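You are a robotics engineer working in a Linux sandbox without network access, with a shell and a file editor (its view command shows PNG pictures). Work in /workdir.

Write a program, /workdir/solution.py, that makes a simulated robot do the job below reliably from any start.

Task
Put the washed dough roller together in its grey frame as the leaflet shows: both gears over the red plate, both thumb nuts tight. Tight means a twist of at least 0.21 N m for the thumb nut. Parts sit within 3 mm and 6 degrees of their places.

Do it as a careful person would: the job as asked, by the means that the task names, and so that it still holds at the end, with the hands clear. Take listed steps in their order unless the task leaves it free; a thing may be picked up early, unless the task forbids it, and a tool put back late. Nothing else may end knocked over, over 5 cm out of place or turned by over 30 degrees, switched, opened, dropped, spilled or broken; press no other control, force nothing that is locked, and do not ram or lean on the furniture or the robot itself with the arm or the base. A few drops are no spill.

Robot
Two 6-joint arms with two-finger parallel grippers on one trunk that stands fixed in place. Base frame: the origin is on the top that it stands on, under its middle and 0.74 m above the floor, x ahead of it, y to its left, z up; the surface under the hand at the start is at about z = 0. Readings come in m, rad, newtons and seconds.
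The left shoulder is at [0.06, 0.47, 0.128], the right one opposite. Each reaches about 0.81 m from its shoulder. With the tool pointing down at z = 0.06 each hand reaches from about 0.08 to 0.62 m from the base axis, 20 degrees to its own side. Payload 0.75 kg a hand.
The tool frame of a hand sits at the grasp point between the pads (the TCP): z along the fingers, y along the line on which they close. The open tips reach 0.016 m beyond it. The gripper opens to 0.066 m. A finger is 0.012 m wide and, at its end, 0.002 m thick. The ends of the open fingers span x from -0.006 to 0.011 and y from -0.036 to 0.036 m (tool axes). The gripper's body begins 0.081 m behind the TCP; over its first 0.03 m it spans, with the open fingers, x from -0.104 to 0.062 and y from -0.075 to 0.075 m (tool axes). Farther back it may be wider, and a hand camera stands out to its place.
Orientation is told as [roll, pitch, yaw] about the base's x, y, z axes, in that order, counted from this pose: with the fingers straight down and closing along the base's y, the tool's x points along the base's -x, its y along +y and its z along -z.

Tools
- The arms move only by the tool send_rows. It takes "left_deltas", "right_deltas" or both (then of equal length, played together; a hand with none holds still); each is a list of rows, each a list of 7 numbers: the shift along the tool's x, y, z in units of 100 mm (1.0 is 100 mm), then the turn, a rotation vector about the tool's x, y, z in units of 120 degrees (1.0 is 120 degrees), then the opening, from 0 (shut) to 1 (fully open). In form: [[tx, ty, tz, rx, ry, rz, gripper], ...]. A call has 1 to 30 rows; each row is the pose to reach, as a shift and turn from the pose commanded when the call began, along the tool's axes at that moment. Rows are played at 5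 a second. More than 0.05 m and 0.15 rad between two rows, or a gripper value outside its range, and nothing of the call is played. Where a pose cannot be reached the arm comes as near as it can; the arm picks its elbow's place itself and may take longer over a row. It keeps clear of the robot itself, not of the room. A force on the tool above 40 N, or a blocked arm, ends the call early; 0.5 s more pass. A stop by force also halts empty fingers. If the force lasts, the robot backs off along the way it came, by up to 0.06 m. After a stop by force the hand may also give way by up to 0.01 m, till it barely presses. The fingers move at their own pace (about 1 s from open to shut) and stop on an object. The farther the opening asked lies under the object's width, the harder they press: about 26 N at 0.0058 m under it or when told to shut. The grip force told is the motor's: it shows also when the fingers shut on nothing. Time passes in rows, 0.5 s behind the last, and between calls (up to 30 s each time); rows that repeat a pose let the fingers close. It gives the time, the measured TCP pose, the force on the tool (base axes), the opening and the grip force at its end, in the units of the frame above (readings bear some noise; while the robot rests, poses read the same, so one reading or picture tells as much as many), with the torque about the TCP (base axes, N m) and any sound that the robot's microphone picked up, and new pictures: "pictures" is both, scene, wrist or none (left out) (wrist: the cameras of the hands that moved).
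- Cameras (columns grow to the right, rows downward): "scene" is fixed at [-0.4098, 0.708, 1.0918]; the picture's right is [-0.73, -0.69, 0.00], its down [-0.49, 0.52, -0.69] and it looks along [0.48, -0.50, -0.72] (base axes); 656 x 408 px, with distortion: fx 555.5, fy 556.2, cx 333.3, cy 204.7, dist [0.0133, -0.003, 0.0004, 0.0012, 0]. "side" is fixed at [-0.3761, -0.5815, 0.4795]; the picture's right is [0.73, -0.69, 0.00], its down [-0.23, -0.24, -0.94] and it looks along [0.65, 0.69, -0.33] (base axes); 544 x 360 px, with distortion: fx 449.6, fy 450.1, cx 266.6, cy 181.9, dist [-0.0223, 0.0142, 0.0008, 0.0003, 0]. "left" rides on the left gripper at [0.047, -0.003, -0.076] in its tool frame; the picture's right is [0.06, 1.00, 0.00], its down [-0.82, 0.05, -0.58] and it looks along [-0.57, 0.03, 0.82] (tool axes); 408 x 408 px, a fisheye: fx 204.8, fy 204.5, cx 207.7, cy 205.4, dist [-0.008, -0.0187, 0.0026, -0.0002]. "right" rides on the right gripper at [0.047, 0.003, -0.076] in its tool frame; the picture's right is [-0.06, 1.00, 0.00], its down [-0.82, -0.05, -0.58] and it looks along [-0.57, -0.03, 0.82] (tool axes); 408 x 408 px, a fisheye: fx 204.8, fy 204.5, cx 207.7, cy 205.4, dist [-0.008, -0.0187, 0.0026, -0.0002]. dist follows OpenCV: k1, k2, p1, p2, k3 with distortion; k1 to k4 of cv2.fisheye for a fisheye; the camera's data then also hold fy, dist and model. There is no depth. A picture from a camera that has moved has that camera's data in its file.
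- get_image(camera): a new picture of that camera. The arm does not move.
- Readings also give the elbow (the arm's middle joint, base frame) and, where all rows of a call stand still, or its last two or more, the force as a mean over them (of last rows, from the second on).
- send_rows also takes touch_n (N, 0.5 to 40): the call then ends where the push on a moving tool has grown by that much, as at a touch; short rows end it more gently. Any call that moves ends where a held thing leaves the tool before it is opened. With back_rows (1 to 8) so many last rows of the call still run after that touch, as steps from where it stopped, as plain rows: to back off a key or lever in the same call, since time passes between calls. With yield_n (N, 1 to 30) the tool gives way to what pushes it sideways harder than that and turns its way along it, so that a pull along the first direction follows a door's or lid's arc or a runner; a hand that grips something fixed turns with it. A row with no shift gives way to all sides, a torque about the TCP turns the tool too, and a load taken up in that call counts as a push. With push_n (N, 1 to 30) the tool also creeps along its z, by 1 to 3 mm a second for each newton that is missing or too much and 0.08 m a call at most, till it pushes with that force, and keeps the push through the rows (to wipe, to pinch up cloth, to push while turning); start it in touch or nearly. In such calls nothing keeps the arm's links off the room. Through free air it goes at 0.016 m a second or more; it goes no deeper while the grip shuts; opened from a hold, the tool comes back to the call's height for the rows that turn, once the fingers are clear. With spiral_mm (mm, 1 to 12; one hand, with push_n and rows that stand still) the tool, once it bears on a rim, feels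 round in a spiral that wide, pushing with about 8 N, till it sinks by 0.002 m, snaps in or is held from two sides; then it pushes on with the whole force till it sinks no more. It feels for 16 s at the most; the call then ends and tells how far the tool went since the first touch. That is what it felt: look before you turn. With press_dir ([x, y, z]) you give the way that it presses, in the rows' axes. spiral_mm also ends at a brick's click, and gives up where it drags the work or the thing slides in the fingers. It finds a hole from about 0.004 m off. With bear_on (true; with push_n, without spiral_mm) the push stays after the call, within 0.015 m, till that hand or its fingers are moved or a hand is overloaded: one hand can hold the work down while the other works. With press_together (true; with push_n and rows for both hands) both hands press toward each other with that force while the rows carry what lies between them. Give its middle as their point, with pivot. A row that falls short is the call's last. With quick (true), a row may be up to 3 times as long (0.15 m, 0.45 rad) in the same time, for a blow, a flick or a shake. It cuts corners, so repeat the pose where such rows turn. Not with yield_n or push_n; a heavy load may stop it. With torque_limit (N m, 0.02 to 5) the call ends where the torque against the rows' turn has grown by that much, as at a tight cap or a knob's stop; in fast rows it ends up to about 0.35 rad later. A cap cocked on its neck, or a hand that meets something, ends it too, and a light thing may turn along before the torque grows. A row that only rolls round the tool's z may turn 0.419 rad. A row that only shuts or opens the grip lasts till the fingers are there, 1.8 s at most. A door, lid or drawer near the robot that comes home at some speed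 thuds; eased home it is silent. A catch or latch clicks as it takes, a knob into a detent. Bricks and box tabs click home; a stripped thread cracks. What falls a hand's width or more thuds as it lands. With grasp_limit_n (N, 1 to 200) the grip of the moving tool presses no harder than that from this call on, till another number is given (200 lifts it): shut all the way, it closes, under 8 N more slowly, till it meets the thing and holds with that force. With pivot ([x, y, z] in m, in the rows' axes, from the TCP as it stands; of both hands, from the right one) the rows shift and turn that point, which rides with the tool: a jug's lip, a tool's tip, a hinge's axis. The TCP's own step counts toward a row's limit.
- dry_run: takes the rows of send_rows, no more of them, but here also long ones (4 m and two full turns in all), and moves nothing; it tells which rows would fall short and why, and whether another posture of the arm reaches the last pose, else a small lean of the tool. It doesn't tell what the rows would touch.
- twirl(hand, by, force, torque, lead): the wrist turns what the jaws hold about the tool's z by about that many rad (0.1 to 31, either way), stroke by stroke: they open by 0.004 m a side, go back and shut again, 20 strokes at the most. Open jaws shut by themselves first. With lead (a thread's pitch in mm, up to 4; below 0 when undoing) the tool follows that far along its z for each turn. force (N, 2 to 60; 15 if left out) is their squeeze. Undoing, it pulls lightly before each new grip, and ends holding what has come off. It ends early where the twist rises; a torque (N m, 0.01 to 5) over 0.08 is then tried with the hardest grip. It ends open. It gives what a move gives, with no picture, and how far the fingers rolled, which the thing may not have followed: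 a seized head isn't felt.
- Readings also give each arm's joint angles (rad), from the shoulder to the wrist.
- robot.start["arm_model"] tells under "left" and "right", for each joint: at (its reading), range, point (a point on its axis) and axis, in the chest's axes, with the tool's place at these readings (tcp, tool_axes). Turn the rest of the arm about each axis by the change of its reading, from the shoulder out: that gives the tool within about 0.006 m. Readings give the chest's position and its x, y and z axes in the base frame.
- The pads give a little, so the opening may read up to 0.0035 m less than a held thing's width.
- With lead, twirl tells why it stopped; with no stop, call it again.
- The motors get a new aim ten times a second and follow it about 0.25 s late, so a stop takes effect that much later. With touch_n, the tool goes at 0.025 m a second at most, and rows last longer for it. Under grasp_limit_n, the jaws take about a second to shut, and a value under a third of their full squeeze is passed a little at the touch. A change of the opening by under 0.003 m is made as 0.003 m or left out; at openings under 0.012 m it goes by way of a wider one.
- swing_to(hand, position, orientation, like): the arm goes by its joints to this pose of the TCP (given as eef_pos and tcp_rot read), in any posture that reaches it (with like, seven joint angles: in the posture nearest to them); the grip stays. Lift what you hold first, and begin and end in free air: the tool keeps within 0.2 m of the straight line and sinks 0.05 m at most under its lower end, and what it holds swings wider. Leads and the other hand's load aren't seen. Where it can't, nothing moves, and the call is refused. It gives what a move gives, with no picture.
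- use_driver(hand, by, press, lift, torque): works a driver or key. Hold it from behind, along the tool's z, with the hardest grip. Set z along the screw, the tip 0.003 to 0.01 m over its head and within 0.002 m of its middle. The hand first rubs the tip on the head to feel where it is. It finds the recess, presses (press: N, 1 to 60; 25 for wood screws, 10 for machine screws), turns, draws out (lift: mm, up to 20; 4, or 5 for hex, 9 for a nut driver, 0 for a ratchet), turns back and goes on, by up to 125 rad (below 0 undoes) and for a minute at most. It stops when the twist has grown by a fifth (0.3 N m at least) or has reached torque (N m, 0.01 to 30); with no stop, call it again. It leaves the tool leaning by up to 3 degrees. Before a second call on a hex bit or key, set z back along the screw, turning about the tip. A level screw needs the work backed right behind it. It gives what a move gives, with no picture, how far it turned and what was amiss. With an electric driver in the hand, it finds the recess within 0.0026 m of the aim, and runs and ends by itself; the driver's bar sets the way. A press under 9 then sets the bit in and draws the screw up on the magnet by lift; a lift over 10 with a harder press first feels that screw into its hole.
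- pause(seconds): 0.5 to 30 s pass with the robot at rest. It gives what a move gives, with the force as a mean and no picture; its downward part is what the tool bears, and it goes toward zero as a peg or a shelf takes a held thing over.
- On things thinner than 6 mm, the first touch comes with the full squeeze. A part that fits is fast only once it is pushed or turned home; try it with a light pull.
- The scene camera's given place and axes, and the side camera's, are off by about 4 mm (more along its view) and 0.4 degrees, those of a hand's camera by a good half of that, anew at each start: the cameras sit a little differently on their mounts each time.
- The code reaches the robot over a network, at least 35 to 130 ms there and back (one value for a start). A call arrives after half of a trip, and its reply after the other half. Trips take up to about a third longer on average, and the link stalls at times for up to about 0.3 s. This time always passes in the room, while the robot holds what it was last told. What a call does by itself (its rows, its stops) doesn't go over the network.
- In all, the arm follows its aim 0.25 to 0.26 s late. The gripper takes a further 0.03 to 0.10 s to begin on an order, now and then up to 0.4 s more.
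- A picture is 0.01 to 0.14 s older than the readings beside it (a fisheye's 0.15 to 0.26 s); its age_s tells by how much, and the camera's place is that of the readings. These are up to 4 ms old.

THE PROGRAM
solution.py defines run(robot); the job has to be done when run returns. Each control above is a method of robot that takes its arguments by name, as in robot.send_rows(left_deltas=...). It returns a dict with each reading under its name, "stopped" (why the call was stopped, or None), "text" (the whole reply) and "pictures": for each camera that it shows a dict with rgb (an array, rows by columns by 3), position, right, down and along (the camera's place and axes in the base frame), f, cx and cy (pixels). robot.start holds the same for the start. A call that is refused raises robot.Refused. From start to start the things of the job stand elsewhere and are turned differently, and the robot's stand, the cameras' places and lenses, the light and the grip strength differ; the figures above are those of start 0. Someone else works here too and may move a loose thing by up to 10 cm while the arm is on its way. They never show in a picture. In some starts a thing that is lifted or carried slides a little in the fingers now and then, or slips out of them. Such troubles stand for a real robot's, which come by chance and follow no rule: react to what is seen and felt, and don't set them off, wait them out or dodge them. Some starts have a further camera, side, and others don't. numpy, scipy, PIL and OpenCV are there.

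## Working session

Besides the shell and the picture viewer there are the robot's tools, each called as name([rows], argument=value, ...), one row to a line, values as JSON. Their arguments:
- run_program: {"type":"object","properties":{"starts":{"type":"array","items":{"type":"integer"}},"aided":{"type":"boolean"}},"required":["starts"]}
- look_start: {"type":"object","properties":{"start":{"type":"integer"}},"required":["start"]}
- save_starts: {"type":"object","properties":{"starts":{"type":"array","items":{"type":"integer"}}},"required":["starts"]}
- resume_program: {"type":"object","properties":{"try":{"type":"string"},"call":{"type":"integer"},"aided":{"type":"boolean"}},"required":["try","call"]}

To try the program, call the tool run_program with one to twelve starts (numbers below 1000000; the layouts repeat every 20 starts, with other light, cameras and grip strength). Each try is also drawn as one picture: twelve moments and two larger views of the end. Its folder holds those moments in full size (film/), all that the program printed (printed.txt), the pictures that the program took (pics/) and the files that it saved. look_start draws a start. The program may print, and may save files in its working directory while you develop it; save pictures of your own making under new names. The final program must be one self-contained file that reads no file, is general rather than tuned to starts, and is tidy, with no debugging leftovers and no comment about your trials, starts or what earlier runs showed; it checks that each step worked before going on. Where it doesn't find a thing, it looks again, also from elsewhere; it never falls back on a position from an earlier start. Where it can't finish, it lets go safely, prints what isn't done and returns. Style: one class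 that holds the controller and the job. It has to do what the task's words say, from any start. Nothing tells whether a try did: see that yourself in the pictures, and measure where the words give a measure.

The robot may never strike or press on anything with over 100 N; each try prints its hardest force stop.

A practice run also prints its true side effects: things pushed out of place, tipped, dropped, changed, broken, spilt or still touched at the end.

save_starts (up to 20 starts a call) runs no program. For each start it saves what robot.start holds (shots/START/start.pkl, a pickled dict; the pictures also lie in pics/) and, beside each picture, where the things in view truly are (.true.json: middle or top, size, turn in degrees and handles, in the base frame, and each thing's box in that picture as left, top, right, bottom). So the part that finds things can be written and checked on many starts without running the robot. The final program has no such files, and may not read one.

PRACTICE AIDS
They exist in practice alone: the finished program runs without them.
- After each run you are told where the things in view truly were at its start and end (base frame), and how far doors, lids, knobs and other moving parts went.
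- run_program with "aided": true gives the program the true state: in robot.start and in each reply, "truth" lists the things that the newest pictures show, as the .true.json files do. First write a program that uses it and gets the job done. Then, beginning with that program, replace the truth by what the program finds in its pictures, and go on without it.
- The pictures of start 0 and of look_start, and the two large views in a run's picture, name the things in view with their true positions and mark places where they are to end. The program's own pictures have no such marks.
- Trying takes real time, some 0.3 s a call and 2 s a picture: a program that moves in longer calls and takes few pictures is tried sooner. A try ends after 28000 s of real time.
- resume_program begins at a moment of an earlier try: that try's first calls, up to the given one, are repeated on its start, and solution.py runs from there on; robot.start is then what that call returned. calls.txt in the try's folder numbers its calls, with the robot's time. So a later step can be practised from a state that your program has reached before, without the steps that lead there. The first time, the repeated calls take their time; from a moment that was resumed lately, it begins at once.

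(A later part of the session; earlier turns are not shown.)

```bash
cd /workdir && cat src/c_vision.py src/d_arms.py
```

```text
# ---------------------------------------------------------------- pictures

LYING_SLACK = (8 * MM, 8 * MM, 2.5 * MM, 0.6 * DEG, 0.6 * DEG, 10 * DEG)


def project(view, points):
    """Pixels of points in the base frame."""
    p = (points - view.pose[:3, 3]) @ view.pose[:3, :3]
    k = view.dist
    if view.fisheye:
        off_axis = np.hypot(p[:, 0], p[:, 1]) + 1e-12
        angle = np.arctan2(off_axis, p[:, 2])
        a2 = np.minimum(angle, 1.5) ** 2
        flat = p[:, :2] * (angle * (1 + a2 * (k[0] + a2 * (k[1] + a2 * (k[2] + a2 * k[3]))))
                           / off_axis)[:, None]
    else:
        a, b = np.clip(p[:, :2] / np.maximum(p[:, 2:], 1e-3), -1.5, 1.5).T
        r2 = a * a + b * b
        gain = 1 + r2 * (k[0] + r2 * (k[1] + r2 * k[4]))
        flat = np.c_[a * gain + 2 * k[2] * a * b + k[3] * (r2 + 2 * a * a),
                     b * gain + 2 * k[3] * a * b + k[2] * (r2 + 2 * b * b)]
    return flat * view.focal + view.centre


def sight_line(view, pixel):
    """Direction in the base frame in which a pixel looks."""
    undistort = cv2.fisheye.undistortPoints if view.fisheye else cv2.undistortPoints
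    flat = ((np.asarray(pixel, float) - view.centre) / view.focal).reshape(1, 1, 2)
    return view.pose[:3, :3] @ unit(np.r_[undistort(flat, np.eye(3), view.dist).ravel(), 1])


def at_height(view, pixel, height):
    line = sight_line(view, pixel)
    return view.pose[:3, 3] + line * (height - view.pose[2, 3]) / min(line[2], -1e-3)


def make_view(picture):
    """A picture with its lens, its place and its colour gradients."""
    rgb = np.asarray(picture['rgb'], np.float32)[..., :3]
    smooth = cv2.GaussianBlur(rgb, (0, 0), 0.5)
    view = Bunch(
        rgb=smooth, fisheye=picture.get('model') == 'fisheye',
        focal=np.array([picture['f'], picture.get('fy', picture['f'])]),
        centre=np.array([picture['cx'], picture['cy']]),
        dist=np.array(picture.get('dist', [0.0] * 5), float),
        pose=from_axes([picture[axis] for axis in ('right', 'down', 'along')], picture['position']),
        dx=cv2.Scharr(smooth, -1, 1, 0) / 32, dy=cv2.Scharr(smooth, -1, 0, 1) / 32,
        light=cv2.GaussianBlur(rgb.mean(2), (0, 0), 3) + 25, edges={}, colours=None, fingers=[])
    view.usable = np.zeros(rgb.shape[:2], bool)
    view.usable[3:-3, 3:-3] = True
    if view.fisheye:
        rows, columns = np.indices(rgb.shape[:2])
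        view.usable &= np.hypot(columns - view.centre[0], rows - view.centre[1]) < 1.035 * view.focal[0]
    return view


def lookup(image, pixels):
    columns = np.clip(np.rint(pixels[..., 0]).astype(int), 0, image.shape[1] - 1)
    rows = np.clip(np.rint(pixels[..., 1]).astype(int), 0, image.shape[0] - 1)
    return image[rows, columns]


def in_sight(view, points, hiders=()):
    """Which points lie in the picture, with neither the fingers nor the (shape, pose) hiders before them."""
    seen = lookup(view.usable, project(view, points))
    for group, grow in ((view.fingers, 0.8 * MM), (hiders, -0.06 * MM)):
        for shape, pose in group:
            back = inverse(pose)
            eye, local = apply(back, view.pose[:3, 3]), apply(back, points)
            near = seen & (norm(np.cross(unit(local - eye), shape.centre - eye)) < shape.radius + MM)
            if near.any():
                seen[near] = ~hides(shape, eye, local[near], grow)
    return seen


def visible_edges(view, shape, pose, hiders=(), most=500):
    """Indices of the edge samples that show in the picture, and the share that nothing else hides."""
    eye = apply(inverse(pose), view.pose[:3, 3])
    sight = unit(eye - shape.points)
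    left, right = (sight * shape.left).sum(1) > 0, (sight * shape.right).sum(1) > 0
    facing = np.where(shape.smooth, left != right, left | right)
    index = np.flatnonzero(facing & (np.abs((sight * shape.along).sum(1)) < 0.98))[:3 * most]
    index = index[~hides(shape, eye, shape.points[index])]
    seen = in_sight(view, apply(pose, shape.points[index]), hiders)
    return index[seen][:most], seen.sum() / max(1, len(seen))


def edge_pixels(view, points, along):
    """Pixels of edge points and the normals of the edges there."""
    pixels, ahead = np.split(project(view, np.vstack([points, points + 1e-4 * along])), 2)
    tangent = unit(ahead - pixels)
    return pixels, np.c_[-tangent[:, 1], tangent[:, 0]]


def find_edges(view, pixels, normals, spread):
    """Offset of the likeliest picture edge along each normal, and the trust in it (0 to 1)."""
    reach = np.ceil(2.5 * spread + 1)
    offsets = np.arange(-reach, reach + 0.1, 0.5, dtype=np.float32)
    (u, v), (nu, nv) = (a.astype(np.float32).T[..., None] for a in (pixels, normals))
    dx, dy = (sum(cv2.remap(image, u + nu * offsets - side * nv, v + nv * offsets + side * nu,
                            cv2.INTER_CUBIC) for side in (-0.9, 0.9)) for image in (view.dx, view.dy))
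    across = norm(dx * nu[..., None] + dy * nv[..., None])
    lengthwise = norm(dx * nv[..., None] - dy * nu[..., None])
    strength = np.maximum(across - 0.7 * lengthwise, 0) / (0.042 * lookup(view.light, pixels)[:, None])
    before, here, after = strength[:, :-2], strength[:, 1:-1], strength[:, 2:]
    peak = (here > before) & (here >= after)
    place = np.where(peak, offsets[1:-1] + 0.25 * (before - after)
                     / np.minimum(before - 2 * here + after, -1e-9), 0)
    weight = (peak * here ** 2 / (here ** 2 + 1) * (1 + 0.25 * np.log1p(here))
              * np.exp(-0.5 * (place / spread) ** 2))
    best = np.arange(len(pixels)), weight.argmax(1)
    return place[best], weight[best] / (weight.sum(1) + 0.25)


def fit_points(view, edges_at, centre, slack, spreads):
    """The motion that lays edges on the picture's edges.

    edges_at(motion) gives the points and directions of the unmoved edges to use. The motion is a
    shift and turn in the axes of the pose `centre`, held back by the six standard deviations `slack`.
    """
    step, result = np.zeros(6), Bunch(motion=np.eye(4), quality=0.0, information=np.zeros((6, 6)))
    stiffness, axes = np.diag(1 / np.square(slack)), centre[:3, :3]
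    for count, spread in enumerate(spreads):
        if count % 3 == 0:
            points, along = edges_at(result.motion)
            if len(points) < 15:
                result.quality = 0.0
                break
        moved = apply(result.motion, points)
        pixels, normals = edge_pixels(view, moved, along @ result.motion[:3, :3].T)
        offset, trust = find_edges(view, pixels, normals, spread)
        nudged = project(view, (moved + 1e-5 * axes.T[:, None]).reshape(-1, 3)).reshape(3, -1, 2)
        slope = ((nudged - pixels) * normals).sum(2).T / 1e-5
        slope = np.c_[slope, np.cross((moved - centre[:3, 3]) @ axes - step[:3], slope)]
        weighted = slope.T * trust * min(0.5, 150 / len(points)) / spread ** 2
        result.information = weighted @ slope
        step += np.linalg.solve(result.information + stiffness, weighted @ offset - stiffness @ step)
        result.motion, result.quality = about(centre, rigid(step[:3], step[3:])), trust.mean()
    return result


def fit(view, shape, pose, slack, hiders=(), centre=None, spreads=(2.5, 2, 1.5, 1.2, 1, 0.8, 0.8)):
    """The pose near the given one in which the shape best matches the picture."""
    shown = []

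    def edges_at(motion):
        index, share = visible_edges(view, shape, motion @ pose, hiders)
        shown.append(share)
        return apply(pose, shape.points[index]), shape.along[index] @ pose[:3, :3].T

    if centre is None:
        centre = rigid(apply(pose, shape.centre))
    result = fit_points(view, edges_at, centre, slack, spreads)
    result.pose, result.shown, result.centre = result.motion @ pose, shown[-1], centre
    return result


def edge_map(view, blur):
    """How much of an edge of each of eight directions lies at or near each pixel."""
    if blur not in view.edges:
        xx, xy, yy = ((a * b).mean(2) / view.light ** 2
                      for a, b in ((view.dx, view.dx), (view.dx, view.dy), (view.dy, view.dy)))
        layers = []
        for angle in np.arange(8) * np.pi / 8:
            c, s = float(np.cos(angle)), float(np.sin(angle))
            across = np.abs(c * c * xx + 2 * c * s * xy + s * s * yy)
            strength = np.maximum(np.sqrt(across) - 1.2 * np.sqrt(np.abs(xx + yy - across)), 0)
            strength = cv2.dilate(strength / (strength + 0.04) * view.usable, np.ones((3, 3)))
            layers.append(cv2.GaussianBlur(strength, (0, 0), blur))
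        layers = np.stack(layers, 2)
        view.edges[blur] = layers - 0.6 * layers.mean(2, keepdims=True)
    return view.edges[blur]


def rank(view, shape, poses, hiders=(), reach=0, blur=1.2, alike=False):
    """(score, pose, pixel of the shape's middle) for each pose, best first.

    Each outline may slide by `reach` pixels. With `alike`, all poses show the same edges.
    """
    layers = edge_map(view, blur)
    steps = np.linspace(-reach, reach, min(2 * reach + 1, 13))
    slides = np.stack(np.meshgrid(steps, steps), 2).reshape(-1, 1, 2)
    if alike:
        index = visible_edges(view, shape, poses[len(poses) // 2], hiders, 160)[0]
    ranking = []
    for pose in poses:
        if not alike:
            index = visible_edges(view, shape, pose, hiders, 120)[0]
        if len(index) < 15:
            continue
        pixels, normals = edge_pixels(view, apply(pose, shape.points[index]),
                                      shape.along[index] @ pose[:3, :3].T)
        layer = np.rint(np.arctan2(normals[:, 1], normals[:, 0]) * 8 / np.pi).astype(int) % 8
        spots = np.clip(np.rint(pixels + slides).astype(int), 0, np.array(layers.shape[1::-1]) - 1)
        scores = layers[spots[..., 1], spots[..., 0], layer].sum(1) / (len(index) + 10)
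        middle = project(view, apply(pose, shape.centre)[None])[0] + slides[scores.argmax(), 0]
        ranking.append((scores.max(), pose, middle))
    return sorted(ranking, key=lambda entry: -entry[0])


def slid(view, shape, pose, pixel):
    """The pose, shifted level so that the shape's middle shows at the pixel."""
    middle = apply(pose, shape.centre)
    return rigid(at_height(view, pixel, middle[2]) - middle) @ pose


def grounded(view, shape, pose):
    """The pose, moved along its sight line until it no longer seems to reach into the table."""
    middle, depth = apply(pose, shape.centre), max(0, -apply(pose, shape.corners)[:, 2].min())
    return slid(view, shape, raised(pose, depth), project(view, middle[None])[0])


def silhouette(view, things):
    """Mask of the pixels that the (shape, pose) things cover."""
    mask = np.zeros(view.usable.shape, np.uint8)
    for shape, pose in things:
        pixels = np.rint(project(view, apply(pose, shape.corners)) * 8).astype(np.int32)
        for piece in np.split(pixels, np.cumsum([len(hull.points) for hull in shape.hulls[:-1]])):
            cv2.fillConvexPoly(mask, cv2.convexHull(piece), 1, shift=3)
    return mask > 0


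def widened(mask, pixels):
    return cv2.dilate(mask.astype(np.uint8), np.ones((2 * pixels + 1,) * 2)) > 0


def colour_masks(view):
    """Pixels of each of the parts' colours, judged against the pale table."""
    if view.colours is None:
        sample = view.rgb[::4, ::4][view.usable[::4, ::4]]
        white = np.median(sample[sample.sum(1) >= np.median(sample.sum(1))], 0)
        r, g, b = np.moveaxis((cv2.GaussianBlur(view.rgb, (0, 0), 0.6) + 4) / (white + 4), 2, 0)
        masks = {'red': (r > 1.7 * g) & (r > 1.6 * b) & (r > 0.25),
                 'green': (g > 1.3 * r) & (g > 1.12 * b) & (g > 0.12),
                 'blue': (b > 1.45 * r) & (b > 1.2 * g) & (b > 0.15),
                 'brass': (g - b > 0.3 * r) & (r > 0.97 * g) & (g - b > 1.5 * (r - g)) & (r > 0.2)}
        masks['black'] = (r + g + b < 1.62) & (r < 1.3 * b + 0.02) & ~np.any(list(masks.values()), 0)
        view.free = view.usable & ~widened(silhouette(view, view.fingers), 2)
        view.colours = {name: mask & view.free for name, mask in masks.items()}
    return view.colours


def blobs(mask):
    """(area, middle pixel) of the patches in a mask, largest first."""
    mask = cv2.morphologyEx(mask.astype(np.uint8), cv2.MORPH_CLOSE, np.ones((3, 3)))
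    mask = cv2.morphologyEx(mask, cv2.MORPH_OPEN, np.ones((3, 3)))
    _, _, stats, middles = cv2.connectedComponentsWithStats(mask)
    return sorted(((area, middle) for area, middle in zip(stats[1:, 4], middles[1:]) if area >= 20),
                  key=lambda blob: -blob[0])


def match(view, kind, pose, slack, hiders, centre=None, **options):
    """The fit of a part, scored by its edges and by how well its colours fill their outlines."""
    result = fit(view, kind.shape, pose, slack, hiders, centre, **options)
    colours = colour_masks(view)
    eye, middle = view.pose[:3, 3], apply(result.pose, kind.patch.centre)
    nearer = [(shape, place) for shape, place in hiders
              if hides(shape, apply(inverse(place), eye), apply(inverse(place), middle)[None])[0]]
    free = view.free & ~silhouette(view, nearer)
    outline = silhouette(view, [(kind.patch, result.pose)]) & free
    rim = widened(outline, 5) & ~widened(silhouette(view, [(kind.shape, result.pose), *hiders]), 1)
    result.filled, spilt = ((colours[kind.colour] & zone).sum() / (outline.sum() + 1) for zone in (outline, rim))
    result.area = outline.sum()
    result.score = result.quality * min(1.0, result.filled + kind.gloss) / (1 + 2 * spilt)
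    if kind.handwheel is not None:
        wheel = silhouette(view, [(HANDWHEEL, result.pose)]) & view.free & ~outline
        dark = (colours['black'] & wheel).sum() / (wheel.sum() + 1)
        result.score *= 1.0 if (dark > 0.45) == kind.handwheel and wheel.sum() > 30 else 0.5
    return result


def refind(view, kind, pose, hiders):
    """The match of a part that should lie within some millimetres of a pose."""
    reach = int(np.clip(1.5 / norm(pose[:3, 3] - view.pose[:3, 3]), 3, 12))
    for _, _, middle in rank(view, kind.shape, [pose], hiders, reach):
        pose = slid(view, kind.shape, pose, middle)
    return match(view, kind, pose, LYING_SLACK, hiders)


def identify(view, kind, area, pixel, hiders, rests):
    """The best match of a kind of part with a patch of its colour, or None."""
    matches = []
    for rest in rests:
        if 0.25 < area / (silhouette(view, [(kind.patch, slid(view, kind.patch, rest, pixel))]).sum() + 1) < 3:
            poses = [slid(view, kind.patch, pose, pixel) for pose in headings(kind, rest, kind.yaw_step)]
            matches += [match(view, kind, slid(view, kind.shape, pose, middle), LYING_SLACK, hiders) for _, pose, middle
                        in rank(view, kind.shape, poses, hiders, 2 + int(0.25 * area ** 0.5))[:3]]
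    return max(matches, key=lambda found: found.score, default=None)


# ---------------------------------------------------------------- the arms

JOINTS = [0, 1, 3, 4, 5, 6]
JOINT_LOW = np.array([-2.8, -1.6, 0.0, -2.4, 0.35, -2.95])
JOINT_HIGH = np.array([2.8, 1.15, 2.9, 2.4, 2.12, 2.95])
LEAST_BEND = 0.36
# What the readings may be off by: joint zeros; sag of shoulder, elbow and wrist; the camera's mount.
ERROR_SPREAD = np.array([18, 10, 8, 40, 30, 50, 10, 10, 30, 0.4, 0.4, 0.7, 3, 3, 3]) * 1e-3
# How far a joint's aim leads the joint: a constant, by its load, by its way, and by both.
LAG = np.array([[0, 0, 3, 0], [6, -44, 16, 0], [0, -17, 10, 0], [0, 0, 4, 0], [0, 0, 4.5, 0], [0, 0, 5, 0]]) * 1e-3
LAG_SPREAD = np.array([[1, 0, 1.5, 0], [5, 12, 4, 6], [4, 12, 3, 6], [1, 30, 2, 0], [1, 30, 2, 0], [1, 0, 2, 0]]) * 1e-3
AIM_SCATTER = np.array([2, 2.5, 3, 3, 3.5, 3]) * 1e-3


def read_tool(reading, name):
    tool = rigid(reading[name + '_eef_pos'])
    tool[:3, :3] = Rotation.from_euler('xyz', reading[name + '_tcp_rot']).as_matrix()
    return tool @ TOOL_DOWN


def make_arm(start, name):
    model = start['arm_model'][name]
    outward = 1 if name == 'left' else -1
    points = np.vstack([np.array(model['point'])[[1, 3, 5]], model['tcp']]) + start['chest position']
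    links = np.diff(points, axis=0)
    heading = turn(Z, -outward * model['at'][0])[:3, 0]
    return Bunch(name=name, outward=outward, shoulder=points[0], lengths=norm(links),
                 crank=np.arctan2(links[0] @ heading, links[0, 2]) - model['at'][1],
                 errors=np.zeros(15), lag=LAG.copy(), lag_doubt=np.array([np.diag(s ** 2) for s in LAG_SPREAD]),
                 aim=None, aim_known=False, grip=1.0, part=None, grasp=None, held=None, parked=False)


def true_joints(arm, q, errors):
    sag = np.zeros(6)
    sag[[1, 2, 4]] = errors[6:9]
    return q + errors[:6] + sag * gravity_load(arm, q)


def true_tool(arm, q):
    return forward(arm, true_joints(arm, q, arm.errors))


def true_camera(arm, q, errors):
    return forward(arm, true_joints(arm, q, errors)) @ arm.mount @ rigid(errors[9:12], errors[12:])


def joints_for(arm, tool, roll_near=0.0):
    """The joint readings at which the tool truly has this pose."""
    q = solve_joints(arm, tool, roll_near)
    return 2 * q - true_joints(arm, q, arm.errors)


def strain(arm, tool):
    """How awkward a tool pose is for the arm; infinite beyond its range."""
    if norm(wrist_offset(arm, tool)) > arm.lengths[:2].sum():
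        return np.inf
    q = solve_joints(arm, tool) - arm.errors[:6]
    room, bend = np.minimum(q - JOINT_LOW, JOINT_HIGH - q).min(), q[2] - arm.crank
    if room < 0 or bend < LEAST_BEND:
        return np.inf
    return (max(0, 0.8 - bend) / 0.15) ** 2 + (max(0, 0.25 - room) / 0.1) ** 2


def crowding(tool, opening, things):
    """How tight a spot the hand is in; infinite where it would touch something."""
    points = apply(tool, hand_points(opening))
    gap = min(clearance(points, things, 12 * MM), points[-len(PALM_POINTS):, 2].min() - 8 * MM)
    return np.inf if gap < MM or points[:, 2].min() < MM else (4 - gap / (3 * MM)) ** 2


def lag_terms(arm, q, way):
    load = gravity_load(arm, q, arm.part.kind.mass if arm.part else 0.0)
    return np.c_[np.ones(6), load, way, way * np.abs(load)]


def learn_lag(arm, way):
    """One Kalman step for each joint that was driven in free air."""
    terms = lag_terms(arm, arm.q, way)
    for joint in np.flatnonzero(way):
        doubt, term = arm.lag_doubt[joint], terms[joint]
        doubt[0, 0] += (0.2 * AIM_SCATTER[joint]) ** 2
        gain = doubt @ term / (term @ doubt @ term + AIM_SCATTER[joint] ** 2)
        miss = arm.aim[joint] - arm.q[joint] - arm.lag[joint] @ term
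        arm.lag[joint] += gain * np.clip(miss, -0.012, 0.012)
        doubt -= np.outer(gain, term @ doubt)


def best_nudge(slopes, miss):
    """The joint step that mends a miss best, given that every joint that moves adds its own scatter."""
    best, least = np.zeros(6), miss @ miss
    scatter = (slopes ** 2).sum(0) * AIM_SCATTER ** 2
    for chosen in map(np.array, itertools.product((False, True), repeat=6)):
        columns = slopes * chosen
        step = np.linalg.solve(columns.T @ columns + 400 * np.eye(6), columns.T @ miss)
        cost = np.sum((miss - columns @ step) ** 2) + 0.4 * scatter[chosen].sum() + 0.02 * chosen.sum()
        if cost < least:
            best, least = step, cost
    return best


def hand_pose(position, yaw=0.0, pitch=0.0):
    """A tool pose whose camera faces along the yaw, with the fingers pitched that way."""
    return rigid(position, Z * yaw) @ turn(Y, -pitch) @ TOOL_DOWN
```

```bash
cd /workdir && cat src/e_job.py src/f_track.py
```

```text
# ---------------------------------------------------------------- the job

GOOD_MATCH = 0.5
LOOK_HEIGHT = 45 * MM
JAW_ROOM = 14 * MM
ROLL = np.eye(6)[5]
TIGHT, TWIST = 0.21, 0.29
# Offsets in millimetres at which a part is offered to its seat, one after the other.
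OFFERS = [(0, 0), (0, 0), (0.9, 0), (-0.9, 0), (0, 0.9), (0, -0.9)]
SEATED_SLACK = (0.8 * MM, 0.8 * MM, 2 * MM, 2.5 * DEG, 1.5 * DEG, 1 * DEG)
HELD_SLACK = (1.5 * MM, 0.8 * MM, 1.5 * MM, 1.2 * DEG, 1.5 * DEG, 1.2 * DEG)
# Places from which an arm looks round: x, y toward its own side, z, yaw toward the other side, pitch.
FIRST_LOOKS = [(0.29, 0.09, 0.27, 0, 0), (0.25, 0.13, 0.26, 90, 0), (0.27, 0.09, 0.26, 0, 28)]
LATER_LOOKS = [(0.17, 0.11, 0.23, -30, 0), (0.22, 0.27, 0.19, 75, 10), (0.22, 0.31, 0.22, 0, 0),
               (0.37, 0.27, 0.19, 110, 5), (0.43, 0.32, 0.22, 0, 22), (0.38, 0.11, 0.24, 20, 8)]


class Assembler:
    """Controls both arms and puts the dough roller together."""

    def __init__(self, robot):
        self.robot = robot
        self.arms = [make_arm(robot.start, name) for name in ('right', 'left')]
        self.frame = self.leaflet = self.rest = None
        self.loose, self.seated, self.sightings, self.tumbled = [], [], [], set()
        self.take_reading(robot.start)
        for arm in self.arms:
            arm.aim = arm.q
            self.find_mount(arm, robot.start)

    # ------------------------------------------------------------ talking to the robot

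    def take_reading(self, reply):
        for arm in self.arms:
            roll = -arm.outward * reply[arm.name + '_joint angles'][6]
            arm.q = solve_joints(arm, read_tool(reply, arm.name), roll)
            arm.tool = true_tool(arm, arm.q)
            arm.width = reply[arm.name + '_gripper_width']
            arm.torque = -forward(arm, arm.q)[:3, 2] @ reply[arm.name + '_torque']

    def command(self, arm, name, **arguments):
        """Makes a call that moves an arm, and tells whether it ran to its end."""
        reply = getattr(self.robot, name)(**arguments)
        self.take_reading(reply)
        arm.parked = False
        if reply['stopped'] or 'out of reach' in reply['text']:
            log('STOP', name, notes(reply['text']), 'at', arm.tool[:3, 3] / MM, 'w', arm.width / MM)  #D
            arm.aim, arm.aim_known = arm.q + self.lag(arm, arm.q, np.zeros(6)), False
        if arm.part and arm.width < 0.3 * arm.grasp.width:
            raise InterruptedError('the part has slipped out of the fingers')
        return not reply['stopped']

    def lag(self, arm, q, way):
        return (arm.lag * lag_terms(arm, q, way)).sum(1)

    def send(self, arm, aims, pace=0.14):
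        """Plays joint aims as rows, with as many rows between them as the row limits call for."""
        rows, last = [], arm.aim
        for aim in aims:
            count = int(np.abs(aim - last).max() / 3) + 1
            while True:
                steps = np.linspace(last, aim, count + 1)
                poses = [forward(arm, q) for q in steps]
                moves = np.array([twist(inverse(a) @ b) for a, b in zip(poses, poses[1:])])
                excess = max(norm(moves[:, :3]).max() / 0.035, norm(moves[:, 3:]).max() / pace)
                if excess <= 1:
                    break
                count = int(count * excess) + 1
            rows += list(steps[1:])
            last = aim
        rows.append(last)
        batch = int(3.1 / pace)
        for first in range(0, len(rows), batch):
            back = inverse(forward(arm, arm.aim))
            deltas = [[*(twist(back @ forward(arm, q)) / np.repeat([0.1, 120 * DEG], 3)).tolist(), arm.grip]
                      for q in rows[first:first + batch]]
            arm.aim = rows[first:first + batch][-1]
            if not self.command(arm, 'send_rows', **{arm.name + '_deltas': deltas}):
                return False
        return True

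    def follow(self, arm, path, free=True):
        """Drives the joints along a path, leading each by the lag that it is known to show."""
        self.regain_aim(arm)
        aims, here, way = [], arm.q, np.zeros(6)
        for q in path:
            moving = np.abs(q - here) > 7e-4
            way, here = np.where(moving, np.sign(q - here), way), np.where(moving, q, here)
            aims.append(here + self.lag(arm, here, way))
        done = self.send(arm, aims)
        note('move', arm=arm.name, aim=arm.aim, q=arm.q, want=here, way=way, free=free, known=arm.aim_known, part=arm.part and arm.part.kind.name, load=lag_terms(arm, arm.q, way)[:, 1], n=len(path))  #D
        if free and arm.aim_known:
            learn_lag(arm, way)
        return done

    def line(self, arm, goal, step=10 * MM, free=True):
        """Moves the tool straight to a true pose."""
        move = twist(inverse(arm.tool) @ goal)
        count = int(max(norm(move[:3]) / step, norm(move[3:]) / 0.1)) + 1
        return self.follow(arm, [joints_for(arm, between(arm.tool, goal, (k + 1) / count), arm.q[5])
                                 for k in range(count)], free)

    def miss(self, arm, goal, point):
        """What the point of the tool lacks of its place at the goal: shift and turn in the base frame."""
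        return np.r_[apply(goal, point) - apply(arm.tool, point), twist(goal @ inverse(arm.tool))[3:]]

    def settle(self, arm, goal, point, slack, tries=8, free=True):
        """Nudges single joints until a point of the tool is within the slack of its place at the goal."""
        for count in range(tries + 1):
            miss = self.miss(arm, goal, point) / slack
            if np.abs(miss).max() < 1 or count == tries:
                break
            slopes = jacobian(arm, arm.q, apply(forward(arm, arm.q), point)) / np.c_[list(slack)]
            step = best_nudge(slopes, miss)
            if not step.any():
                step = best_nudge(slopes, 4 * miss) / 4
            if not self.follow(arm, [arm.q + step], free):
                break
        log('  settle', count, self.miss(arm, goal, point) / ([MM] * 3 + [DEG] * 3))  #D
        return np.abs(miss).max() < 1

    def set_jaws(self, arm, opening):
        """Opens or shuts the jaws with every joint eased off."""
        self.follow(arm, [arm.q])
        arm.grip = float(np.clip(opening / FULL_OPENING, 0, 1))
        self.send(arm, [arm.aim, arm.aim])

    def regain_aim(self, arm):
        """After a stop the commanded pose is unknown; a swing on the spot sets it anew."""
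        if not arm.aim_known:
            aim = arm.q + self.lag(arm, arm.q, np.zeros(6))
            tool = forward(arm, aim) @ TOOL_DOWN
            like = np.insert(aim * [-arm.outward, 1, 1, -arm.outward, 1, -arm.outward], 2, 0)
            arm.aim, arm.aim_known = aim, True
            self.command(arm, 'swing_to', hand=arm.name, position=tool[:3, 3].tolist(), like=like.tolist(),
                         orientation=Rotation.from_matrix(tool[:3, :3]).as_euler('xyz').tolist())

    # ------------------------------------------------------------ getting about

    def fixtures(self, without=None):
        """The frame with what is seated in it, and the leaflet."""
        things = [(FRAME, self.frame), (LEAFLET_STAND, self.leaflet)]
        things += [(part.kind.body, part.pose) for part in self.seated if part is not without]
        return [thing for thing in things if thing[1] is not None]

    def scenery(self, without=None):
        things = [(part.kind.body, part.pose) for part in self.loose if part is not without]
        return self.fixtures(without) + things + [(REST, self.rest)] * (self.rest is not None)

    def bounds(self):
        return [(WALL, self.leaflet)] * (self.leaflet is not None) + [(ROBOT_FEET, np.eye(4))]

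    def obstacles(self, without=None):
        return self.scenery(without) + self.bounds()

    def route(self, arm, end):
        """Joint corners of the lowest way to the joints `end` that keeps clear of everything."""
        points = hand_points(arm.width)[::3]
        if arm.part:
            points = np.vstack([points, apply(arm.held, arm.part.kind.skin)])
        things, floor = self.obstacles(), 0.045 if self.leaflet is not None else 0.18

        def room(q):
            tool = forward(arm, q + arm.errors[:6])
            placed = apply(tool, points)
            return min(clearance(placed, things), placed[:, 2].min() - floor), tool[:3, 3]

        ends, best = [room(arm.q), room(end)], (-np.inf, None)
        lift = np.array([0, -1, 0, 0, 0.6, 0])
        for rises in sorted(itertools.product((0, 0.1, 0.2, 0.35, 0.55), repeat=2), key=sum):
            tops = [np.clip(q + rise * lift, np.minimum(JOINT_LOW, q), np.maximum(JOINT_HIGH, q))
                    for q, rise in zip((arm.q, end), rises)]
            corners, spare = [arm.q, *tops, end], 0.0
            for a, b in zip(corners, corners[1:]):
                sweep = np.abs(b - a) @ [0.5, 0.5, 0.3, 0.2, 0.2, 0.1]
                for q in np.linspace(a, b, int(sweep / 0.025) + 2)[1:]:
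                    if spare > best[0]:
                        gap, place = room(q)
                        wanted = min(0.025, *(g - 2 * MM + 0.3 * norm(place - p) for g, p in ends))
                        spare = min(spare, gap - wanted)
            if spare > best[0]:
                best = spare, corners
            if spare == 0:
                break
        if best[0] < -2 * MM: log('  route short by', -best[0] / MM, 'ends', [round(g / MM, 1) for g, p in ends], 'gap', min(clearance(apply(forward(arm, q + arm.errors[:6]), points), things) for a, b in zip(best[1], best[1][1:]) for q in np.linspace(a, b, 25)) / MM)  #D
        return best[1][1:]

    def travel(self, arm, goal):
        """Goes through free air to a true tool pose, once the other arm is out of the way."""
        for other in self.arms:
            if other is not arm:
                self.park(other)
        return self.go(arm, joints_for(arm, goal))

    def go(self, arm, end):
        return self.follow(arm, self.route(arm, end))

    def park(self, arm):
        if not arm.parked:
            self.go(arm, joints_for(arm, hand_pose([0.3, 0.5 * arm.outward, 0.26])))
            arm.parked = True

    # ------------------------------------------------------------ calibration

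    def find_mount(self, arm, start):
        """Finds where the hand camera really sits from the fingers in its picture."""
        view = make_view(start['pictures'][arm.name])
        view.pose = arm.told_mount = inverse(read_tool(start, arm.name)) @ view.pose
        found = fit_points(view, lambda motion: finger_lines(arm.width), rigid(view.pose[:3, 3]),
                           [2 * MM] * 3 + [0.003] * 3, (8, 8, 6, 5, 4, 3, 2, 1.5, 1, 1, 0.8, 0.7, 0.7))
        arm.mount = inverse(found.motion) @ view.pose if found.quality > 0.5 else view.pose
        arm.lens = {key: vars(view)[key] for key in ('fisheye', 'focal', 'centre', 'dist', 'usable')}

    def look(self, arm):
        picture = self.robot.get_image(camera=arm.name)['pictures'][arm.name]
        view = make_view(picture)
        arm.q = view.q = solve_joints(arm, view.pose @ inverse(arm.told_mount), arm.q[5])
        return self.place_view(arm, view)

    def place_view(self, arm, view):
        """Gives a picture that was just taken the true places of its camera and of the fingers."""
        arm.tool, view.pose = true_tool(arm, view.q), true_camera(arm, view.q, arm.errors)
        view.fingers = [(FINGERS[side], arm.tool @ rigid(Y * side * arm.width / 2)) for side in FINGERS]
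        view.fingers.append((RAIL, arm.tool))
        return view

    def search_frame(self, view):
        """The frame's fit in a picture from an arm that is not calibrated yet."""
        fits = []
        for _, pixel in blobs(colour_masks(view)['red'])[:3]:
            plate = rigid(at_height(view, pixel, RED_PLATE[2]))
            poses = [plate @ turn(Z, yaw * DEG) @ rigid(-RED_PLATE) for yaw in range(0, 360, 6)]
            for _, pose, middle in rank(view, FRAME, poses, reach=18, blur=2.5)[:3]:
                fits.append(self.fit_frame(view, slid(view, FRAME, pose, middle), rough=True))
        return max(fits, key=lambda found: found.quality * found.shown ** 0.5, default=None)

    def fit_frame(self, view, pose, hiders=(), rough=False):
        slack, spreads = [4 * MM] * 3 + [0.012] * 3, (5, 4, 3, 2, 1.5, 1.2, 1, 0.8, 0.7)
        if rough:
            slack, spreads = [0.02] * 3 + [0.06] * 3, (9, 8, 7, 6, 5, 4) + spreads
        return fit(view, FRAME, pose, slack, hiders, rigid(view.pose[:3, 3]), spreads)

    def sight_frame(self, arm, view):
        """Adds a view of the frame to the calibration of an arm."""
        known = sum(sighting.arm is arm for sighting in self.sightings)
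        found = self.fit_frame(view, self.frame, rough=known < 3) if known else self.search_frame(view)
        log('  sight', arm.name, found and (round(found.quality, 2), round(found.shown, 2), twist(inverse(found.centre) @ found.motion @ found.centre) * 1e3))  #D
        if found: snap('sight', view, [(FRAME, found.pose)])  #D
        if found is None or found.quality < 0.5 or found.shown < 0.4:
            return
        doubt = np.linalg.inv(found.information + np.eye(6)) + np.diag([0.6 * MM] * 3 + [0.002] * 3) ** 2
        self.sightings.append(Bunch(arm=arm, q=view.q, weight=np.linalg.cholesky(np.linalg.inv(doubt)).T,
                                    before=inverse(found.centre) @ view.pose,
                                    after=inverse(found.pose) @ found.centre))
        if self.frame is None:
            self.frame = found.pose
        self.calibrate()
        self.place_view(arm, view)

    def calibrate(self):
        """Finds the errors of both arms, and the frame's place, that agree best with all sightings."""
        def unpack(values):
            errors = {arm.name: values[15 * k:15 * k + 15] * ERROR_SPREAD for k, arm in enumerate(self.arms)}
            return errors, rigid([*values[30:32] * 0.01, 0], Z * values[32] * 0.03)

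        def misses(values):
            errors, frame = unpack(values)
            return np.concatenate([values[:30]] + [
                s.weight @ twist(s.before @ inverse(true_camera(s.arm, s.q, errors[s.arm.name])) @ frame @ s.after)
                for s in self.sightings])

        values = np.r_[np.concatenate([arm.errors / ERROR_SPREAD for arm in self.arms]),
                       self.frame[:2, 3] / 0.01, np.arctan2(self.frame[1, 0], self.frame[0, 0]) / 0.03]
        for tolerance in (1e3, 10, 3, 3):
            now = misses(values)
            slopes = np.transpose([misses(values + step) - now for step in np.eye(33) * 1e-4]) / 1e-4
            weights = (1 + (now / tolerance) ** 2) ** -0.25
            values -= np.linalg.lstsq(slopes * weights[:, None], now * weights, rcond=None)[0]
        errors, self.frame = unpack(values)
        for arm in self.arms:
            arm.errors = errors[arm.name]
        self.cal_residual = misses(values)[30:].reshape(-1, 6)  #D

    def find_leaflet(self, views):
        """Finds the leaflet, which stands somewhere beyond the frame and faces the robot."""
        poses = [rigid(self.frame[:3, 3] + [x, y, 0], -Z * np.pi / 2)
                 for x in np.arange(0.12, 0.32, 0.008) for y in np.arange(-0.16, 0.17, 0.008)]
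        scores = {id(pose): 0.0 for pose in poses}
        for view in views:
            for score, pose, _ in rank(view, LEAFLET, poses, [(FRAME, self.frame)], blur=2.5, alike=True):
                scores[id(pose)] += score
        pose = max(poses, key=lambda pose: scores[id(pose)])
        fits = [fit(view, LEAFLET, pose, (0.01, 0.01, MM, 0.002, 0.002, 0.04), [(FRAME, self.frame)],
                    spreads=(6, 5, 4, 3, 2, 1.5, 1, 1)) for view in views]
        best = max(fits, key=lambda found: found.quality * found.shown)
        log('leaflet', twist(best.pose) * 1e3, [(round(f.quality, 2), round(f.shown, 2)) for f in fits])  #D
        if best.quality > 0.4:
            self.leaflet = best.pose

    # ------------------------------------------------------------ keeping track of the loose parts

    def wanting(self, kind):
        return len(kind.seats) - sum(part.kind is kind for part in self.seated)

    def unlist(self, part):
        self.loose = [other for other in self.loose if other is not part]
        self.seated = [other for other in self.seated if other is not part]

    def notice(self, view, far=0.42, sought=None):
        """Brings the list of loose parts up to date with a picture. Returns the pose of the part sought."""
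        eye, seen = view.pose[:3, 3], None
        for part in list(self.loose):
            span, hiders = norm(part.pose[:3, 3] - eye), self.scenery(part)
            if part is sought or span < far and visible_edges(view, part.kind.shape, part.pose, hiders)[1] > 0.7:
                found = refind(view, part.kind, part.pose, hiders)
                if found.score > GOOD_MATCH or part is sought and found.quality > 0.65:
                    if span < part.span + 0.03 or part is sought:
                        part.pose, part.span = grounded(view, part.kind.shape, found.pose), span
                        part.score = max(found.score, GOOD_MATCH)
                    if part is sought:
                        seen = found.pose
                elif part is sought or found.area > 60 and found.filled < 0.3 and found.quality < 0.55:
                    log('  unlist', part.kind.name, part.pose[:2, 3] / MM, round(found.quality, 2), round(found.filled, 2), round(found.score, 2))  #D
                    self.unlist(part)
        for colour in ('brass', 'green', 'blue', 'black'):
            known = [(shape, pose) for shape, pose in self.scenery() if shape is not REST]
            for area, pixel in blobs(colour_masks(view)[colour] & ~widened(silhouette(view, known), 2)):
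                place = at_height(view, pixel, 0.015)
                if norm(place - eye) < far and clearance(place[None], self.bounds()) > 0:
                    self.add_part(view, colour, area, pixel)
        rollers = [part.pose for part in self.loose if part.kind.handwheel is not None and part.pose[2, 3] > 0.029]
        if len(rollers) == 2 and abs(norm(rollers[0][:3, 3] - rollers[1][:3, 3]) - 0.09) < 0.01:
            middle = between(*rollers, 0.5)
            self.rest = rigid(middle[:3, 3] * [1, 1, 0], Z * np.arctan2(middle[1, 0], middle[0, 0]))
        snap('notice', view, [(part.kind.shape, part.pose) for part in self.loose], self.fixtures())  #D
        return seen

    def add_part(self, view, colour, area, pixel):
        """Lists the part that a patch of colour turns out to be, in place of poorer finds at that spot."""
        matches = [(identify(view, kind, area, pixel, self.scenery(),
                             [kind.laid] + kind.rests * (kind.name in self.tumbled)), kind)
                   for kind in STEPS if kind.colour == colour and self.wanting(kind)]
        matches = [(found, kind) for found, kind in matches if found and found.score > GOOD_MATCH and found.shown > 0.6]
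        if not matches:
            return
        found, kind = max(matches, key=lambda pair: pair[0].score)
        part = Bunch(kind=kind, pose=grounded(view, kind.shape, found.pose), score=found.score,
                     span=norm(found.pose[:3, 3] - view.pose[:3, 3]))
        skin = apply(part.pose, kind.skin)
        rivals = [other for other in self.loose if clearance(skin, [(other.kind.body, other.pose)]) < -1.4 * MM]
        if clearance(skin, [(FRAME, self.frame)]) > -3.5 * MM and all(
                other.kind is kind or other.score < part.score for other in rivals):
            for other in rivals:
                self.unlist(other)
            self.loose.append(part)

    def look_from(self, arm, x, y, z, yaw, pitch):
        """The view from one of an arm's looking places, or None if the hand can't go there."""
        tool = hand_pose([x, y * arm.outward, z], -arm.outward * yaw * DEG, pitch * DEG)
        if strain(arm, tool) < np.inf and clearance(apply(tool, hand_points(arm.width)), self.obstacles()) > 0.025:
            self.travel(arm, tool)
            return self.look(arm)
        return None

    def vantages(self, arm, part):
        """Tool poses from which a part and its height show well, best first."""
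        shape, hiders, things = part.kind.shape, self.scenery(part), self.obstacles()
        middle, ranking = apply(part.pose, shape.centre), []
        for yaw, pitch in itertools.product(range(0, 360, 45), (-15, 0, 15)):
            for span in (0.14, 0.18, 0.23):
                tool = hand_pose(middle, yaw * DEG, pitch * DEG)
                tool[:3, 3] -= apply(tool @ arm.mount, Z * span) - middle
                cost = strain(arm, tool)
                if cost < 12 and clearance(apply(tool, hand_points(FULL_OPENING)[::2]), things) > 0.014:
                    view = Bunch(pose=tool @ arm.mount, fingers=[], **arm.lens)
                    index, share = visible_edges(view, shape, part.pose, hiders, 80)
                    points = apply(part.pose, shape.points[index])
                    pixels, normals = edge_pixels(view, points, shape.along[index] @ part.pose[:3, :3].T)
                    shifts = ((project(view, points + Z * MM) - pixels) * normals).sum(1)
                    ranking.append((share ** 2 * (shifts @ shifts) / (len(index) + 1) / (1 + cost / 20), tool))
                    break
        return [tool for _, tool in sorted(ranking, key=lambda entry: -entry[0])]

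    def search(self, kind):
        """Looks over the table again, until all parts of a kind that are still wanted have been seen."""
        self.loose = [part for part in self.loose if part.kind is not kind]
        for arm, place in itertools.product(sorted(self.arms, key=lambda arm: arm.parked), LATER_LOOKS + FIRST_LOOKS):
            view = self.look_from(arm, *place)
            if view is not None:
                self.notice(view)
            if sum(part.kind is kind and part.score > 0.6 for part in self.loose) >= self.wanting(kind):
                break

    def survey(self):
        """Calibrates both arms on the frame and lists all that lies on the table."""
        for arm in self.arms:
            views = []
            for place in FIRST_LOOKS + LATER_LOOKS:
                view = self.look_from(arm, *place) if self.leaflet is not None or place[0] < 0.3 else None
                if view is None:
                    continue
                self.sight_frame(arm, view)
                if sum(sighting.arm is arm for sighting in self.sightings) < 3:
                    views.append(view)
                    continue
                if self.leaflet is None:
                    for earlier in views:
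                        earlier.pose = true_camera(arm, earlier.q, arm.errors)
                    self.find_leaflet(views + [view])
                self.notice(view)
            if sum(sighting.arm is arm for sighting in self.sightings) < 3:
                raise RuntimeError('the frame was not found')
        report_survey(self)  #D
```

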